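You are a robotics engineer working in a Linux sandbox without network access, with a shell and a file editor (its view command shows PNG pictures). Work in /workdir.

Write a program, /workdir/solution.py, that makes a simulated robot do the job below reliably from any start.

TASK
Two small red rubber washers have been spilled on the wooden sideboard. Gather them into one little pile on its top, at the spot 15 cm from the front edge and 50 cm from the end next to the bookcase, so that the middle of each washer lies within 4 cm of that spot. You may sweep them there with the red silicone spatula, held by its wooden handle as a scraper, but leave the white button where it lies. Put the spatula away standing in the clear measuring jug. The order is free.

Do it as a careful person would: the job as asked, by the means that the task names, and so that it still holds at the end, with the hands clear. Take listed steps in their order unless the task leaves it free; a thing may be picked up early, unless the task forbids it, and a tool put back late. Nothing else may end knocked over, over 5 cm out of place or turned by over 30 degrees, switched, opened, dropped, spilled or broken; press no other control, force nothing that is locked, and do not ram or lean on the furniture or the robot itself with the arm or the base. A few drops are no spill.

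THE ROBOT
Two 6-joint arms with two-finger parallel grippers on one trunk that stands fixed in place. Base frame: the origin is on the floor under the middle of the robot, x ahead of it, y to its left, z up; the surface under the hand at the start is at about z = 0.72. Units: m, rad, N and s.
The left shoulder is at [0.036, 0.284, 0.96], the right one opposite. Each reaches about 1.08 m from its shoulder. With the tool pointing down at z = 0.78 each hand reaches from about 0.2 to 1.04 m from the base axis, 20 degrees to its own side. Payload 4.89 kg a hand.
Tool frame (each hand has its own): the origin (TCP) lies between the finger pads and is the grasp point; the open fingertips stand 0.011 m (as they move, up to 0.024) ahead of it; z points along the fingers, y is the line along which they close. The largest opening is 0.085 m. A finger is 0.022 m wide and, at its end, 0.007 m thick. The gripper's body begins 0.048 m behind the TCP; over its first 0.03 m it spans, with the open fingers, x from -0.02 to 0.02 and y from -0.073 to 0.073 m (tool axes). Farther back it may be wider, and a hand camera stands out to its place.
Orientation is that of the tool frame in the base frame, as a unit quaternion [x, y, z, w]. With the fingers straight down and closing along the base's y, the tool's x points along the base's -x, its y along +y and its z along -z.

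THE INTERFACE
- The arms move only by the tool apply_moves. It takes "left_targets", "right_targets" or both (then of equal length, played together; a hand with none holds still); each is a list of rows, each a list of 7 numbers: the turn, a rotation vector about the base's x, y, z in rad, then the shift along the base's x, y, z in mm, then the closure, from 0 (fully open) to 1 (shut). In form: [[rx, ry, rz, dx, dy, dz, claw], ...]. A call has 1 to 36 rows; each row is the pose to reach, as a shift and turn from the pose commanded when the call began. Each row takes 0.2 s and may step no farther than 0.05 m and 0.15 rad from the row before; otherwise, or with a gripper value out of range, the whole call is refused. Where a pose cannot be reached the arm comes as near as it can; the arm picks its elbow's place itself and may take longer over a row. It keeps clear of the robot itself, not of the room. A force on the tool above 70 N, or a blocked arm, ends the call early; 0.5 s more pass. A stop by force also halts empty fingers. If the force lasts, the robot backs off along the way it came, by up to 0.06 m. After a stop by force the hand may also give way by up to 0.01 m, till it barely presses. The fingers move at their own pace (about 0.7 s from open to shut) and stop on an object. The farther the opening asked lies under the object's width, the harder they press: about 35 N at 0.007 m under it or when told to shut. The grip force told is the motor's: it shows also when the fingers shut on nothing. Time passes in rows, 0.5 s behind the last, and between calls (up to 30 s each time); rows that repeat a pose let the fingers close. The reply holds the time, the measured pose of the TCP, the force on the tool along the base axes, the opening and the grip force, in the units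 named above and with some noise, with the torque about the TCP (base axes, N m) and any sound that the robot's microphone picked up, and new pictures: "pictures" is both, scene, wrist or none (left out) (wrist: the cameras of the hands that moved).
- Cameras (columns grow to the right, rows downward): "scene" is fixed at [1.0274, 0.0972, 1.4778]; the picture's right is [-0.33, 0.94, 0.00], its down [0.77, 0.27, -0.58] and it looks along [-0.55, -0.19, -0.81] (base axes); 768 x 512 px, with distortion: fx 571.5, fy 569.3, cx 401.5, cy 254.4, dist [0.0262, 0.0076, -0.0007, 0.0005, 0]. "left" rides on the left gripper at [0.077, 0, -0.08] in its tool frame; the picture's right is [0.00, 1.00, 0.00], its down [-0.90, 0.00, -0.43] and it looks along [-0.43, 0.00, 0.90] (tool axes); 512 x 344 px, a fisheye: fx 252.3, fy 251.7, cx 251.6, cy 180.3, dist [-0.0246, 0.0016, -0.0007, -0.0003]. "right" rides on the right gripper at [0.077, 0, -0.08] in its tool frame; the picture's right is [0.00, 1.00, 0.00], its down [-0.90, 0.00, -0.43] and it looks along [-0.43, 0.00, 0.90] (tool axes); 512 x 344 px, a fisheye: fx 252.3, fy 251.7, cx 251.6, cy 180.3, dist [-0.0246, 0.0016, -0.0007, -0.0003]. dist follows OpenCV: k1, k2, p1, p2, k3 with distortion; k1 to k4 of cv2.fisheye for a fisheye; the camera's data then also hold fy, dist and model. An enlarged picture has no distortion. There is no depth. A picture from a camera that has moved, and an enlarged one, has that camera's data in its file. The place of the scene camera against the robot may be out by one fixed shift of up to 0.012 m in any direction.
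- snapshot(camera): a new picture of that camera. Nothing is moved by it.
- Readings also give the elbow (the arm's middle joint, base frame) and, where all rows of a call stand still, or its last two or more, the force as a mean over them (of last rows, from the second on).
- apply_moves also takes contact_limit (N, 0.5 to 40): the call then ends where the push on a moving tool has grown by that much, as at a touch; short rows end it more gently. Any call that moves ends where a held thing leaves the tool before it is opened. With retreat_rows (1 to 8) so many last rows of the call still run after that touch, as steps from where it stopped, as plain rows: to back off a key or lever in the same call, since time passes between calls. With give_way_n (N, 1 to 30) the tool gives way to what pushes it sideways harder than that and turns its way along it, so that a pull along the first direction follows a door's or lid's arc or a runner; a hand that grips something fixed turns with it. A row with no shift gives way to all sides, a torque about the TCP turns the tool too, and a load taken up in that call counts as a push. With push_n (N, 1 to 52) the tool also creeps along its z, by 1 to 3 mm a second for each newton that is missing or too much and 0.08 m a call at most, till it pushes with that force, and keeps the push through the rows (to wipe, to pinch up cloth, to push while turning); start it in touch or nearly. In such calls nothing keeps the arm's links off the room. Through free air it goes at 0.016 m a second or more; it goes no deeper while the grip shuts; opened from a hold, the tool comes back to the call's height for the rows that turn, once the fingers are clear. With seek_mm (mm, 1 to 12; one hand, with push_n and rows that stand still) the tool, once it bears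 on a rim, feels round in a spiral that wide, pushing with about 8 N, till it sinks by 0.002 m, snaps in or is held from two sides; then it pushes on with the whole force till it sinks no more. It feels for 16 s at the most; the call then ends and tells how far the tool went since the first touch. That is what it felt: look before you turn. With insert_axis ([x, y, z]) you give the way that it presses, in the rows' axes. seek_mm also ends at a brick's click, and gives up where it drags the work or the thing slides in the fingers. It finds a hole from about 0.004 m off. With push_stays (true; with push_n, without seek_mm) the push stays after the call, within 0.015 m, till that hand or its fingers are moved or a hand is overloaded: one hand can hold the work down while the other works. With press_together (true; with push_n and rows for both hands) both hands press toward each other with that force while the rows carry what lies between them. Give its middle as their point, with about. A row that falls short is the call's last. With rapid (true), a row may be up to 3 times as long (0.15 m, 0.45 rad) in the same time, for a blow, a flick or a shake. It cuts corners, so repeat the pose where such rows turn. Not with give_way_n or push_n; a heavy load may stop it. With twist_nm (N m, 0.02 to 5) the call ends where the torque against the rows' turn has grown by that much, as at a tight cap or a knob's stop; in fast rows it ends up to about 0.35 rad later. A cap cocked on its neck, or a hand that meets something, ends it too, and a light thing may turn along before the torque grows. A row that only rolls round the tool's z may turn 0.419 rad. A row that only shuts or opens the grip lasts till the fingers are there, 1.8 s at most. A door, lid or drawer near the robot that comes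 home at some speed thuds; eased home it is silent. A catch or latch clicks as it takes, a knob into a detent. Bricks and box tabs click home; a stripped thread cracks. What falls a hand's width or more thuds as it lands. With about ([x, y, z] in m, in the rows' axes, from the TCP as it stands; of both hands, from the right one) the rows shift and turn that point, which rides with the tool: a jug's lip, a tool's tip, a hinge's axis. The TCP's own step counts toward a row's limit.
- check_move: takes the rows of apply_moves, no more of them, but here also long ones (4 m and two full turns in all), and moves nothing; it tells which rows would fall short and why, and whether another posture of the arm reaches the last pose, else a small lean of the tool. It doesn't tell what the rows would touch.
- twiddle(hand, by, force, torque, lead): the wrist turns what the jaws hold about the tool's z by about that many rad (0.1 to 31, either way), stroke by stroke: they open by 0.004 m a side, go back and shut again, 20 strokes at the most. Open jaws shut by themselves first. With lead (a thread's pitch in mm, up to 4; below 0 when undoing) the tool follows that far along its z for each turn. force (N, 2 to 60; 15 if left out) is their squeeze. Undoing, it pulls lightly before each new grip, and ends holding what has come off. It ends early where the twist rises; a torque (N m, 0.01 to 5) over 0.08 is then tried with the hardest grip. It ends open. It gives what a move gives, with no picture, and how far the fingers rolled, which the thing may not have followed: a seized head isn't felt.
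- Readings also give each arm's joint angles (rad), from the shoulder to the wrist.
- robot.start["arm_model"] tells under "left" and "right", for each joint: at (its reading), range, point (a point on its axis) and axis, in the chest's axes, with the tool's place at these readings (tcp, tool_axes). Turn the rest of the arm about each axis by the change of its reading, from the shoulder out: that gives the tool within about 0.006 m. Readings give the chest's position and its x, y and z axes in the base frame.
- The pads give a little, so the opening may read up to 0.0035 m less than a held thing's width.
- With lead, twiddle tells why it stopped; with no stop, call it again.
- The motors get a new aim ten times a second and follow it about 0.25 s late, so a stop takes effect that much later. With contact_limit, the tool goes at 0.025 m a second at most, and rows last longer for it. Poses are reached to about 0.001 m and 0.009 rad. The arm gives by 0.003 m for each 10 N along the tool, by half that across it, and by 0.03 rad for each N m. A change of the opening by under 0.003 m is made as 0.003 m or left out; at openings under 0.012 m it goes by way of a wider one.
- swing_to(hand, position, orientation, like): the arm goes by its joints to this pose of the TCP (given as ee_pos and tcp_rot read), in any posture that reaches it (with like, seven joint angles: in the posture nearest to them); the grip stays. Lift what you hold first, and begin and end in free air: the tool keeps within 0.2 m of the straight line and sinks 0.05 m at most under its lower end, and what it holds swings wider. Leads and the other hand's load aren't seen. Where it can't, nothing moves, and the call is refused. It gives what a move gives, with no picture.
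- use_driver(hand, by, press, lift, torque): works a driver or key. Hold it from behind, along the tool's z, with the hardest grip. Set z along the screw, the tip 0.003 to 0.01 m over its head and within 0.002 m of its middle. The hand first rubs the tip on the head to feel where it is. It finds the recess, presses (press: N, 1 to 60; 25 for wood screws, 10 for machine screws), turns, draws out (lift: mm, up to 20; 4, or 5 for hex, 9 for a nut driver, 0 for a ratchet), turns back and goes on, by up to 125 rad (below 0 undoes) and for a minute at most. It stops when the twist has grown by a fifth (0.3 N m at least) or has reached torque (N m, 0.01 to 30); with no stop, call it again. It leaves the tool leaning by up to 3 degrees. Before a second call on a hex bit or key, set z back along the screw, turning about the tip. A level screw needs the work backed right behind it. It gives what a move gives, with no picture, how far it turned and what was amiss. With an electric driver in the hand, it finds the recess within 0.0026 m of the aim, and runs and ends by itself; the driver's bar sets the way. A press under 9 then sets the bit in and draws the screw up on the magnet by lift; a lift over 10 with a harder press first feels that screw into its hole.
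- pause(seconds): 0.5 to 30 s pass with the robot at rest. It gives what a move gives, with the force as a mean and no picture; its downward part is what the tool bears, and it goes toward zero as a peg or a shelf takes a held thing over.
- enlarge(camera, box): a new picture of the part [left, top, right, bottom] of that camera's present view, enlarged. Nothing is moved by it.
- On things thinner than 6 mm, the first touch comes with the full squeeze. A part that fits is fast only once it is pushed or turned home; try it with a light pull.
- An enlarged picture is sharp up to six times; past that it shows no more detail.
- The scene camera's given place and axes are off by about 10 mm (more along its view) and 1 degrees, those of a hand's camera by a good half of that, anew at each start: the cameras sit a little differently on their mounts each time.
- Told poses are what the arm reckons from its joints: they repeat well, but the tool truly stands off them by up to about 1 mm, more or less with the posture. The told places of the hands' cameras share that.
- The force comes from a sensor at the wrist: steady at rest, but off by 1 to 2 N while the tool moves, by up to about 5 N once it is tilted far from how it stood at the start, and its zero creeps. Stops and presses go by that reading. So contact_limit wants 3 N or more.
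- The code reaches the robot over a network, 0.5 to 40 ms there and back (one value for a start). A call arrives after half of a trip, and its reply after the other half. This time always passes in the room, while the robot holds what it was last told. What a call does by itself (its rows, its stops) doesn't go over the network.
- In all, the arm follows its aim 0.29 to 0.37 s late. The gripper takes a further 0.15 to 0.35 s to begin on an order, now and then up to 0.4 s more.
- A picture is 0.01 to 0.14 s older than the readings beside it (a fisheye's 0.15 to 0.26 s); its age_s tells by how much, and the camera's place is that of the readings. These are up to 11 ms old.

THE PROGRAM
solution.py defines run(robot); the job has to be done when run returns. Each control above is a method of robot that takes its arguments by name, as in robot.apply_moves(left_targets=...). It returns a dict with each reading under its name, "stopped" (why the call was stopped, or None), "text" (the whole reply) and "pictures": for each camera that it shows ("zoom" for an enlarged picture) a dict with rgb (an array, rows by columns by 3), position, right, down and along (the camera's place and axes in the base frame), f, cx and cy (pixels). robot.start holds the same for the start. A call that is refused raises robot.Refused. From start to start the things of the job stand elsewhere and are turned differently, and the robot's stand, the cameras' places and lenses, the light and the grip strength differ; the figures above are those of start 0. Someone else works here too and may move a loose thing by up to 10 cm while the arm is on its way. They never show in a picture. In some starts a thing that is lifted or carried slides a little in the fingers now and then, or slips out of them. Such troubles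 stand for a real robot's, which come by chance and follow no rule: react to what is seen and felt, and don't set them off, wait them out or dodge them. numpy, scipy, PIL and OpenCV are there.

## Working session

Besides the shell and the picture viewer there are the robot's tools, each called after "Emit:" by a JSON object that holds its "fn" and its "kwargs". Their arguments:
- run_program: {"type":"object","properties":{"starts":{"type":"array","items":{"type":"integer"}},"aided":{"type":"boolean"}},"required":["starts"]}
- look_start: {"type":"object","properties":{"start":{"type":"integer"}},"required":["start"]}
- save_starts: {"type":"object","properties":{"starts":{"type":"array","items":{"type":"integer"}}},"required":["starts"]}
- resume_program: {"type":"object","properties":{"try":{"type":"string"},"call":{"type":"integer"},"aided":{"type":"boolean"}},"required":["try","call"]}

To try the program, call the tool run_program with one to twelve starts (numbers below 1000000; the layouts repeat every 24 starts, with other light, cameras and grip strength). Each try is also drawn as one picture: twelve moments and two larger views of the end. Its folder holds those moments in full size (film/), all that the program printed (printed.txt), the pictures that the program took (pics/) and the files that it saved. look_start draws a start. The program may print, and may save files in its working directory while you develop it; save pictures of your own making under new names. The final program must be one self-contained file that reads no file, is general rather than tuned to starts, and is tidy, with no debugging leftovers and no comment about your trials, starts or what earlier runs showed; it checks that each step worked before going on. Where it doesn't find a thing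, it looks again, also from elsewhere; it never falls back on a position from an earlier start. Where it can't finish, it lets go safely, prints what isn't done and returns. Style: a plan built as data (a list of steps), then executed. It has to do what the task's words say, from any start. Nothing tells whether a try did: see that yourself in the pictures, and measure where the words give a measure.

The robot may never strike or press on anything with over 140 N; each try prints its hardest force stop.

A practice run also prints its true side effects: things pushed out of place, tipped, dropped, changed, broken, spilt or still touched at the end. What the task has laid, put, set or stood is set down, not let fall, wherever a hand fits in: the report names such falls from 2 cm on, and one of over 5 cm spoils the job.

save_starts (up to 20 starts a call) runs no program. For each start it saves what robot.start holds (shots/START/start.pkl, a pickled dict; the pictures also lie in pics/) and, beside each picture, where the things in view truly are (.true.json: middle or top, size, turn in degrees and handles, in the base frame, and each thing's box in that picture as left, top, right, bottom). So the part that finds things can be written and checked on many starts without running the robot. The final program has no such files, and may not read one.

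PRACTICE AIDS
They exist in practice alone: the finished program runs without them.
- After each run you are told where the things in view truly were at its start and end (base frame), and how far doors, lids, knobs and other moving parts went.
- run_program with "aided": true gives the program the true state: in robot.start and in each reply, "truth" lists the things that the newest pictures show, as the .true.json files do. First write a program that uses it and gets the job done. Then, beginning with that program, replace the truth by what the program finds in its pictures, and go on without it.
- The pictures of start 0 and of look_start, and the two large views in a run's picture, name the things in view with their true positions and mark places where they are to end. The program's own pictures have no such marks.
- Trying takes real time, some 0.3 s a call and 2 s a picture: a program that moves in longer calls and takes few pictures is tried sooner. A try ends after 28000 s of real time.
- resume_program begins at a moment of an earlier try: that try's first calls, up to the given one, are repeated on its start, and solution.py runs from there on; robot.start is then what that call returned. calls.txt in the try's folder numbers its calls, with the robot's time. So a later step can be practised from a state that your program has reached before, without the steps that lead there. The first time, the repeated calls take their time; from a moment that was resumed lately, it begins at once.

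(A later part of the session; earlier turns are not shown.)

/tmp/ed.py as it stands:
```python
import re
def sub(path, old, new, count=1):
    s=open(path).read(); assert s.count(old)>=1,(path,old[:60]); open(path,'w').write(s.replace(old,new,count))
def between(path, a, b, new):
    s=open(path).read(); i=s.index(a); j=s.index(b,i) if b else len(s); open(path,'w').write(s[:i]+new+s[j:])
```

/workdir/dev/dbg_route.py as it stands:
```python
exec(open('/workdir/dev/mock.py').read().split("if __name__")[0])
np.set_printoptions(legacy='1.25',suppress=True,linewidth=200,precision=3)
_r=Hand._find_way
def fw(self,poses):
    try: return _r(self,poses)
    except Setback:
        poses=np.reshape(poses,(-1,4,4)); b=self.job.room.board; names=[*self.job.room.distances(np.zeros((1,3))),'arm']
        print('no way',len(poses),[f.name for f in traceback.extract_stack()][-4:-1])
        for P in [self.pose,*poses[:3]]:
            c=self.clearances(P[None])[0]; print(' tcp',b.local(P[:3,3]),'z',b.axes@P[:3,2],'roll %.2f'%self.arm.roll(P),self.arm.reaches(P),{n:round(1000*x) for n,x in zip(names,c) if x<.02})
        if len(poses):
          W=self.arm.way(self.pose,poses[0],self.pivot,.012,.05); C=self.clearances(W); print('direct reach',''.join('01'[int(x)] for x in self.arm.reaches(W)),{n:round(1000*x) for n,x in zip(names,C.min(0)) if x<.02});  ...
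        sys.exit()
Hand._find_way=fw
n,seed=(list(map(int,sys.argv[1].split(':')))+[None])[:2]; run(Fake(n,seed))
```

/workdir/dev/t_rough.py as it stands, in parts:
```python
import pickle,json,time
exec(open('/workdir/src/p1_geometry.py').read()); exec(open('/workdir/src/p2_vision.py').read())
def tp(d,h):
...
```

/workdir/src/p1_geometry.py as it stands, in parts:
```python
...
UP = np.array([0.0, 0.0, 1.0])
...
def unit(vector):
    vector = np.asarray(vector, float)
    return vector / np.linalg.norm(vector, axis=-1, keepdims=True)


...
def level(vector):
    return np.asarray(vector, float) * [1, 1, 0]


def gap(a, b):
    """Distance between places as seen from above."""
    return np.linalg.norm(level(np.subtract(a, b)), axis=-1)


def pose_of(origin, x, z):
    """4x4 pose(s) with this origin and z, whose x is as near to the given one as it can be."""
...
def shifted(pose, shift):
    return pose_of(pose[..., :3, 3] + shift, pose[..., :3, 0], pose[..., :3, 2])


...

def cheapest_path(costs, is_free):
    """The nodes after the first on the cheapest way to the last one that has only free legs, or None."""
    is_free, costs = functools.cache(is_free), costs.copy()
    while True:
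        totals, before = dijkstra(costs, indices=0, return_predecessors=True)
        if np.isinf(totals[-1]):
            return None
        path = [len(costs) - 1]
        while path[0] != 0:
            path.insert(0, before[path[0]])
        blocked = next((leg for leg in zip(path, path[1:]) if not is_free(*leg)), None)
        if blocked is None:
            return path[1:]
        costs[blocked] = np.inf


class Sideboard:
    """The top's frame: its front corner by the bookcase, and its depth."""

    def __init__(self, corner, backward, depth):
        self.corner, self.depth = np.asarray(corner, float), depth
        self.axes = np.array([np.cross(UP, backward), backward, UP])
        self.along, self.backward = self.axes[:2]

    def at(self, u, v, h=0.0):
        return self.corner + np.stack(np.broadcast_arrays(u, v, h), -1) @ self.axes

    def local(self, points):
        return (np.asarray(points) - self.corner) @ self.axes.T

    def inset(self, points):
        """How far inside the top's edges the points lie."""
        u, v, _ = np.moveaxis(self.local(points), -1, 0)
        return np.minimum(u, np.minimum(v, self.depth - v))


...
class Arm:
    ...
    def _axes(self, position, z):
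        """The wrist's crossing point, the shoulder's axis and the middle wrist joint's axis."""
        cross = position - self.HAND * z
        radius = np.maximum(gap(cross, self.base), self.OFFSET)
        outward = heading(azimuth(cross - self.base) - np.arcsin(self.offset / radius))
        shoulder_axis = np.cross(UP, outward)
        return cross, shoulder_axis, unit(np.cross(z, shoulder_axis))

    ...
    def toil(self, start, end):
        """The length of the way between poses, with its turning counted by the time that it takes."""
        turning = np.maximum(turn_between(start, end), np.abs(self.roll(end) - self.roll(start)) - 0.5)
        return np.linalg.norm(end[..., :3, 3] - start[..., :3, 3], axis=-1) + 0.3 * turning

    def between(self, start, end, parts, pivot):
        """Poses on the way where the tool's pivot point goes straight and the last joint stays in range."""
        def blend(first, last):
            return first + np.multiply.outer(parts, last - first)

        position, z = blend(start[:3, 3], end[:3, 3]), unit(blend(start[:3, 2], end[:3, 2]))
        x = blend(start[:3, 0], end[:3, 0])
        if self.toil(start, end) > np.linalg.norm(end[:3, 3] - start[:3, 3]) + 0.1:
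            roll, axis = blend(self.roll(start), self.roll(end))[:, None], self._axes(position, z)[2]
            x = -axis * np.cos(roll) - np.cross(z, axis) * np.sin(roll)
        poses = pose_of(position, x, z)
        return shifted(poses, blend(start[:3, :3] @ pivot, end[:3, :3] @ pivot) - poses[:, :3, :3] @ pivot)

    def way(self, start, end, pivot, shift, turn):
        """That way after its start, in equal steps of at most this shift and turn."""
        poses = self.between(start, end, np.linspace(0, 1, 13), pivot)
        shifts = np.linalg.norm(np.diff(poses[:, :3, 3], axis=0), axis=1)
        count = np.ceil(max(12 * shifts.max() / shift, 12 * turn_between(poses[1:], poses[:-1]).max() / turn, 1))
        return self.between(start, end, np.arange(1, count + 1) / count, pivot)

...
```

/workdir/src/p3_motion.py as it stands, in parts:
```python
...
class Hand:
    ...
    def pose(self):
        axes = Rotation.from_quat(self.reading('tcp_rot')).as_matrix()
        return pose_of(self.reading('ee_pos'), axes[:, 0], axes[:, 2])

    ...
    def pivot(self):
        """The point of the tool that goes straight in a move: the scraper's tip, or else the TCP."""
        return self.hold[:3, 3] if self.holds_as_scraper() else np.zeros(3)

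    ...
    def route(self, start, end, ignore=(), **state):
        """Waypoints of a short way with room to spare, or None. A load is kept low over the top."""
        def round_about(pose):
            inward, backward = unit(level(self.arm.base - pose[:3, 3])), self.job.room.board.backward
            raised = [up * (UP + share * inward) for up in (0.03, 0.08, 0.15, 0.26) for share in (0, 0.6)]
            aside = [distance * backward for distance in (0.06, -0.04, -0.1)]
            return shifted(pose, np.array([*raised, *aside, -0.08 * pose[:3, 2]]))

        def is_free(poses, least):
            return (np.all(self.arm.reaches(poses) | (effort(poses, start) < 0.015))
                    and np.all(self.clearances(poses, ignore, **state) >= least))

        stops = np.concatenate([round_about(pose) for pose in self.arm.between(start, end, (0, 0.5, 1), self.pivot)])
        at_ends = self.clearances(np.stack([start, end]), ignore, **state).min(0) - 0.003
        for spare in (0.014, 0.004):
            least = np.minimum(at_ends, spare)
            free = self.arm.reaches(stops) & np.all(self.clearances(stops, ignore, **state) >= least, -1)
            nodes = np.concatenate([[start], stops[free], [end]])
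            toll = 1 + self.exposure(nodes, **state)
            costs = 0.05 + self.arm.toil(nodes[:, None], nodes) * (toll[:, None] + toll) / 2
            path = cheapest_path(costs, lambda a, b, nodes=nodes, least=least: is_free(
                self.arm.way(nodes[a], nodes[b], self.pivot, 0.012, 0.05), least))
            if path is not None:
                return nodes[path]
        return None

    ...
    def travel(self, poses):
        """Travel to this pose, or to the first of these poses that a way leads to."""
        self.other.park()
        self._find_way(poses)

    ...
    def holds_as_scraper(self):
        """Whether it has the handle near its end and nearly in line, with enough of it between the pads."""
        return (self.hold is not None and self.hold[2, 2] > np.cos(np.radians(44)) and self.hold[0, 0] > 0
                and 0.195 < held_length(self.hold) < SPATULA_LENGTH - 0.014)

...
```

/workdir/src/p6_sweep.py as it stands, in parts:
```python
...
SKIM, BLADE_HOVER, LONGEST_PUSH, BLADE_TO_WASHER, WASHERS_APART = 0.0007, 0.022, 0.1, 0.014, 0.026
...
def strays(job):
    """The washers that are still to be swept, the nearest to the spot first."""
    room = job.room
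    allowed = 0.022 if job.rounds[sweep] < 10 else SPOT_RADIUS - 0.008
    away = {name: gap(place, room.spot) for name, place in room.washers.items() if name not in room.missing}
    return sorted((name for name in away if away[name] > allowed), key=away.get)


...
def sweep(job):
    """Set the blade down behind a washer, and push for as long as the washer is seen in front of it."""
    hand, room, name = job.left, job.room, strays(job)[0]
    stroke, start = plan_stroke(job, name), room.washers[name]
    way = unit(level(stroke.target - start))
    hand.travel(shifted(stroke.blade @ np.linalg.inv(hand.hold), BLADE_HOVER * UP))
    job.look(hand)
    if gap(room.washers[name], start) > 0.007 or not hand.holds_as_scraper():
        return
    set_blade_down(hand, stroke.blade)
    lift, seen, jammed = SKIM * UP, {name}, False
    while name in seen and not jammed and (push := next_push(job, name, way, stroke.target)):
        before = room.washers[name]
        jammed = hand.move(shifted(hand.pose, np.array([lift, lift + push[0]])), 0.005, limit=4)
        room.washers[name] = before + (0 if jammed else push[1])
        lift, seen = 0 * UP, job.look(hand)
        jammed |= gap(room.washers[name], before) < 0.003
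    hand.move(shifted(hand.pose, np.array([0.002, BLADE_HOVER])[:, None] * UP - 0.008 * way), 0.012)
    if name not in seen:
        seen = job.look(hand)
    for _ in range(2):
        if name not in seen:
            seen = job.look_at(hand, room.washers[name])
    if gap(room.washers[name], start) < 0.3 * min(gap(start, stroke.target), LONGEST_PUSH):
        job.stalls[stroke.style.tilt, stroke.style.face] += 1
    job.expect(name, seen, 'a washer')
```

```bash
cd /workdir && export OMP_NUM_THREADS=1 && cat > /tmp/e4.py <<'E'
exec(open('/workdir/dev/ed.py').read())
P='/workdir/src/p1_geometry.py'
between(P,'    def between(self','    def way(','''    def between(self, start, end, parts, pivot):
        """Poses on a way that keeps the last joint in range. The pivot, a pose in the tool frame, goes straight."""
        def blend(first, last):
            return first + np.multiply.outer(parts, last - first)

        ends = np.stack([start, end])
        x, _, z, position = np.moveaxis(blend(*(ends @ pivot))[:, :3], -1, 0)
        if self.toil(start, end) > np.linalg.norm(end[:3, 3] - start[:3, 3]) + 0.1:
            roll = np.unwrap([self.roll(ends), self.roll(ends @ pivot)], axis=0)[1]
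            roll, axis = blend(*roll)[:, None], self._axes(position, unit(z))[2]
            x = -axis * np.cos(roll) - np.cross(unit(z), axis) * np.sin(roll)
        return pose_of(position, x, z) @ np.linalg.inv(pivot)

''')
between(P,'def cheapest_path','class Sideboard','''def cheapest_path(costs, is_free, patience=120):
    """The nodes after the first on the cheapest way to the last one that has only free legs, or None."""
    is_free, costs = functools.cache(is_free), costs.copy()
    for _ in range(patience):
        totals, before = dijkstra(costs, indices=0, return_predecessors=True)
        if np.isinf(totals[-1]):
            break
        path = [len(costs) - 1]
        while path[0] != 0:
            path.insert(0, before[path[0]])
        blocked = next((leg for leg in zip(path, path[1:]) if not is_free(*leg)), None)
        if blocked is None:
            return path[1:]
        costs[blocked] = np.inf
    return None


''')
P='/workdir/src/p3_motion.py'
sub(P,'''"""The point of the tool that goes straight in a move: the scraper's tip, or else the TCP."""
        return self.hold[:3, 3] if self.holds_as_scraper() else np.zeros(3)''','''"""What goes straight in a move, in the tool frame: the scraper's tip, or else the TCP."""
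        return self.hold if self.holds_as_scraper() else np.eye(4)''')
between(P,"            inward, backward = unit","        def is_free",'''            inward, (along, backward, _) = unit(level(self.arm.base - pose[:3, 3])), self.job.room.board.axes
            shifts = [up * (UP + share * inward) for up in (0.03, 0.08, 0.16, 0.26) for share in (0, 0.6)]
            shifts += [up * UP + 0.06 * side for up in (0, 0.16) for side in (along, -along, backward, -backward)]
            return shifted(pose, np.array([*shifts, 0.12 * inward, -0.08 * pose[:3, 2]]))

''')
sub('/workdir/src/p6_sweep.py','allowed = 0.022 if','allowed = 0.027 if')
E
python3 /tmp/e4.py; (python3 dev/mock.py 0 1 2 3 4 5 6 7 8 9 10 11 > /tmp/m1 2>&1 & python3 dev/mock.py 12 13 14 15 16 17 18 19 20 21 22 23 > /tmp/m2 2>&1; wait); cat /tmp/m1 /tmp/m2 | cut -c1-330
```

```text
0 171s hold 86 risk 31 47c 15l cpu 14| r:a90,L0.145 laid [0.27 0.16] -27 l:a27,L0.222 11b 11f -8b* jug | [19, 15] 
1 155s hold 77 risk 18 44c 13l cpu 4| r:a90,L0.122 laid [0.36 0.17] -18 l:a27,L0.222 11f 11f jug | [17, 13] 
2 163s hold 86 risk 18 46c 14l cpu 2| r:a90,L0.122 laid [0.42 0.18] -9 l:a27,L0.222 11f 11f jug | [15, 17] 
3 185s hold 112 risk 42 50c 17l cpu 6| l:a-90,L0.123 laid [0.57 0.18] -0 l:a27,L0.222 11f 5f 11f jug | [13, 12] 
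4 164s hold 87 risk 23 46c 14l cpu 2| r:a90,L0.122 laid [0.57 0.18] -0 l:a27,L0.222 11f 11f jug | [17, 9] 
5 167s hold 101 risk 33 45c 16l cpu 3| l:a90,L0.123 laid [0.67 0.18] -0 l:a27,L0.222 11f 11f jug | [16, 14] 
6 132s hold 66 risk 18 40c 13l cpu 2| l:a135,L0.146 laid [0.56 0.14] 36 l:a27,L0.223 11f 11f jug | [10, 16] 
7 157s hold 70 risk 29 45c 14l cpu 3| r:a-90,L0.124 laid [0.55 0.18] -0 l:a27,L0.222 11b 11f jug | [10, 15] 
8 159s hold 84 risk 25 45c 13l cpu 2| l:a-120,L0.123 laid [0.77 0.14] -36 l:a27,L0.222 11f 11f jug | [13, 18] 
9 148s hold 75 risk 25 44c 13l cpu 2| l:a-120,L0.123 laid [0.6  0.18] -0 l:a27,L0.222 11b 11f jug | [9, 19] 
10 152s hold 72 risk 26 44c 13l cpu 1| tw-22 r:a135,L0.122 laid [0.63 0.18] 0 l:a27,L0.222 11f 11f jug | [16, 11] 
11 160s hold 80 risk 22 45c 12l cpu 3| r:a60,L0.147 laid [0.75 0.18] -0 l:a27,L0.222 11f 11f jug | [12, 16] 
12 148s hold 80 risk 20 44c 13l cpu 2| l:a-90,L0.122 laid [0.58 0.18] -0 l:a27,L0.222 11f 11f jug | [11, 15] 
13 183s hold 114 risk 52 52c 18l cpu 5| l:a90,L0.123 laid [0.58 0.18] -0 l:a27,L0.222 11f 11f 11f 11f jug | [24, 14] 
14 156s hold 89 risk 21 44c 15l cpu 3| l:a105,L0.123 laid [0.72 0.18] -0 l:a27,L0.222 11f 11f jug | [15, 9] 
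15 155s hold 86 risk 28 45c 14l cpu 2| l:a90,L0.123 laid [0.63 0.18] -0 l:a27,L0.222 11f 11f jug | [18, 10] 
16 146s hold 78 risk 29 43c 13l cpu 4| l:a105,L0.200 laid [0.6  0.18] -0 l:a27,L0.222 11f 11f jug | [11, 15] 
17 143s hold 79 risk 30 42c 13l cpu 2| l:a90,L0.123 laid [0.65 0.18] -0 l:a27,L0.222 11f 11f jug | [6, 20] 
18 159s hold 80 risk 24 45c 14l cpu 1| r:a105,L0.122 laid [0.58 0.18] -0 l:a27,L0.222 11f 11f jug | [20, 9] 
19 149s hold 79 risk 20 43c 14l cpu 2| l:a-75,L0.123 laid [0.8  0.18] -0 l:a27,L0.222 11f 11f jug | [9, 23] 
20 156s hold 78 risk 28 45c 14l cpu 2| r:a-90,L0.122 laid [0.42 0.18] -9 l:a27,L0.222 11f 11f jug | [15, 13] 
21 132s hold 64 risk 22 32c 8l cpu 36| l:a90,L0.122 laid [0.66 0.17] -18 l:a27,L0.223 jug | [208, 110] {'Trying to sweep the washers together at the spot: there is no free way for the left arm.': 40, 'Not done: the washers lie at the spot': 1}
22 190s hold 112 risk 23 51c 18l cpu 3| r:a-90,L0.123 laid [0.67 0.18] -0 l:a27,L0.222 11f -8f* 11f jug | [16, 15] 
23 163s hold 91 risk 49 48c 15l cpu 2| l:a-90,L0.123 laid [0.45 0.18] -0 l:a27,L0.222 11b 11f 11f jug | [6, 25] 
```

```bash
cd /workdir && export OMP_NUM_THREADS=1 && python3 dev/dbg_route.py 21
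```

```text
no way 1 ['run', 'sweep', 'travel']
 tcp [ 0.726 -0.048  0.044] z [-0.273  0.848 -0.454] roll -0.98 True {}
 tcp [0.339 0.074 0.245] z [-0.249 -0.119 -0.961] roll 2.06 True {}
direct reach 1111000000000000000000000000000000000000000000000000000000000000000000000000000000000000000000111111111111111111111111111111111 {'trunk': -87, 'sideboard': -7, 1: 17}
[-0.979 -0.982 -0.968 -0.933 -0.89  -0.886 -0.933 -0.822 -0.562 -0.225  0.148  0.531  0.905  1.254  1.571  1.86 ]
```

```bash
cd /workdir && export OMP_NUM_THREADS=1 && cat > /tmp/e5.py <<'E'
exec(open('/workdir/dev/ed.py').read())
P='/workdir/src/p3_motion.py'
sub(P,'''        stops = np.concatenate([round_about(pose) for pose in self.arm.between(start, end, (0, 0.5, 1), self.pivot)])
''','''        _, y, _, origin = (start @ self.pivot)[:3].T
        upright = pose_of(origin, np.cross(UP, y), -UP) @ np.linalg.inv(self.pivot)
        stops = [upright, *self.arm.between(start, end, (0, 0.5, 1), self.pivot)]
        stops = np.concatenate([[upright], *map(round_about, stops)])
''')
P='/workdir/src/p6_sweep.py'
sub(P,'''    hand.travel(shifted(stroke.blade''','''    job.stalls[stroke.style.tilt, stroke.style.face] += 1
    hand.travel(shifted(stroke.blade''')
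sub(P,'''    if gap(room.washers[name], start) < 0.3 * min(gap(start, stroke.target), LONGEST_PUSH):
        job.stalls[stroke.style.tilt, stroke.style.face] += 1
''','''    if gap(room.washers[name], start) > 0.3 * min(gap(start, stroke.target), LONGEST_PUSH):
        job.stalls.clear()
''')
E
python3 /tmp/e5.py; (python3 dev/mock.py 21 0 3 13 21:1 21:2 21:3 10:1 10:2 10:3 > /tmp/m1 2>&1 & python3 dev/mock.py 0:1 0:2 0:3 1:1 1:2 1:3 16:1 16:2 16:3  > /tmp/m2 2>&1; wait); cat /tmp/m1 /tmp/m2 | cut -c1-330
```

```text
21 149s hold 84 risk 16 43c 14l cpu 2| l:a90,L0.122 laid [0.66 0.17] -18 l:a27,L0.223 11f 11f jug | [5, 24] 
0 171s hold 86 risk 33 47c 15l cpu 14| r:a90,L0.145 laid [0.27 0.16] -27 l:a27,L0.222 11b 11f -8b* jug | [19, 15] 
3 185s hold 112 risk 42 50c 17l cpu 6| l:a-90,L0.123 laid [0.57 0.18] -0 l:a27,L0.222 11f 5f 11f jug | [13, 12] 
13 183s hold 114 risk 52 52c 18l cpu 5| l:a90,L0.123 laid [0.58 0.18] -0 l:a27,L0.222 11f 11f 11f 11f jug | [24, 14] 
21:1 148s hold 83 risk 16 43c 14l cpu 2| moved jug [ 0.08 -0.06] l:a90,L0.123 laid [0.66 0.17] -17 l:a27,L0.223 11f 11f jug | [1, 23] 
21:2 149s hold 84 risk 41 42c 14l cpu 2| moved w1 [-0.03  0.05] l:a90,L0.123 laid [0.66 0.17] -18 l:a27,L0.222 11f 11f jug | [15, 11] 
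21:3 149s hold 84 risk 29 42c 14l cpu 2| moved w1 [-0.03  0.04] l:a90,L0.123 laid [0.66 0.17] -18 l:a27,L0.224 11f 11f jug | [13, 17] 
10:1 152s hold 74 risk 29 45c 13l cpu 1| moved jug [ 0.09 -0.02] tw22 r:a-120,L0.123 laid [0.62 0.18] -0 l:a27,L0.221 11f 11f jug | [15, 10] 
10:2 143s hold 65 risk 12 43c 13l cpu 1| moved w1 [0.01 0.06] tw22 r:a-120,L0.123 laid [0.62 0.18] 0 l:a27,L0.222 11f 11b jug | [10, 15] 
10:3 143s hold 64 risk 11 43c 13l cpu 1| moved w1 [0.01 0.05] tw-22 r:a135,L0.123 laid [0.62 0.18] 0 l:a27,L0.223 11f 11b jug | [10, 15] 
0:1 192s hold 88 risk 37 55c 15l cpu 18| moved jug [0.02 0.06] r:a105,L0.121 laid [0.43 0.22] -95 tw11 l:a-124,L0.122 laid [0.27 0.16] -27 l:a27,L0.223 11b 11f jug | [15, 13] {'Trying to take the spatula by its handle: there is no free way for the right arm.': 1}
0:2 406s hold 103 risk 29 109c 25l cpu 136| moved w1 [0.01 0.06] r:a-90,L0.123 laid [0.37 0.24] -75 l:a-75,L0.123 laid [0.37 0.24] -75 l:a75,L0.123 laid [0.37 0.24] -75 l:a75,L0.123 laid [0.37 0.24] -75 l:a75,L0.121 laid [0.37 0.24] -75 l:a75,L0.122 laid [0.37 0.24] -75 l:a-75,L0.122 laid [0.37 0.24] -75 l:a-60,L0.122 laid [0.41
0:3 204s hold 79 risk 22 55c 15l cpu 35| moved w1 [0.01 0.05] r:a90,L0.123 laid [0.37 0.24] -75 l:a-60,L0.123 laid [0.42 0.18] -9 l:a27,L0.220 11f 11f jug | [13, 11] 
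1:1 156s hold 77 risk 17 45c 14l cpu 2| moved jug [ 0.09 -0.02] r:a-90,L0.123 laid [0.36 0.17] -18 l:a27,L0.221 11f 11f jug | [10, 18] 
1:2 143s hold 77 risk 42 41c 13l cpu 3| moved w1 [0.01 0.06] l:a120,L0.123 laid [0.38 0.17] -18 l:a27,L0.222 11f 11f jug | [15, 11] 
1:3 154s hold 77 risk 40 44c 13l cpu 4| moved w1 [0.01 0.05] r:a90,L0.123 laid [0.36 0.17] -18 l:a27,L0.223 11f 11f jug | [10, 15] 
16:1 149s hold 77 risk 31 45c 13l cpu 2| moved jug [ 0.09 -0.02] l:a-90,L0.123 laid [0.6  0.18] -0 l:a27,L0.221 11f 11f jug | [15, 9] 
16:2 127s hold 61 risk 16 38c 11l cpu 2| moved w1 [0.01 0.06] l:a105,L0.199 laid [0.6  0.18] -0 l:a27,L0.222 11f jug | [15, 10] 
16:3 126s hold 61 risk 15 38c 11l cpu 2| moved w1 [0.01 0.05] l:a105,L0.200 laid [0.6  0.18] -0 l:a27,L0.223 11f jug | [15, 13] 
```

```bash
cd /workdir && wc -l src/*.py dev/*.py
```

```text
   283 src/p1_geometry.py
   485 src/p2_vision.py
   230 src/p3_motion.py
   180 src/p4_looking.py
   165 src/p5_spatula.py
   161 src/p6_sweep.py
   118 src/p7_plan.py
    70 dev/base.py
    22 dev/cam.py
    15 dev/dbg_route.py
     5 dev/ed.py
    65 dev/exp_phys.py
    63 dev/exp_push.py
    31 dev/exp_survey.py
    32 dev/exp_survey2.py
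    16 dev/inhand.py
    37 dev/lib.py
    12 dev/meas.py
    88 dev/mock.py
     9 dev/mont.py
    27 dev/rec.py
    18 dev/show.py
    20 dev/t_rough.py
    17 dev/t_survey.py
  2169 total
```

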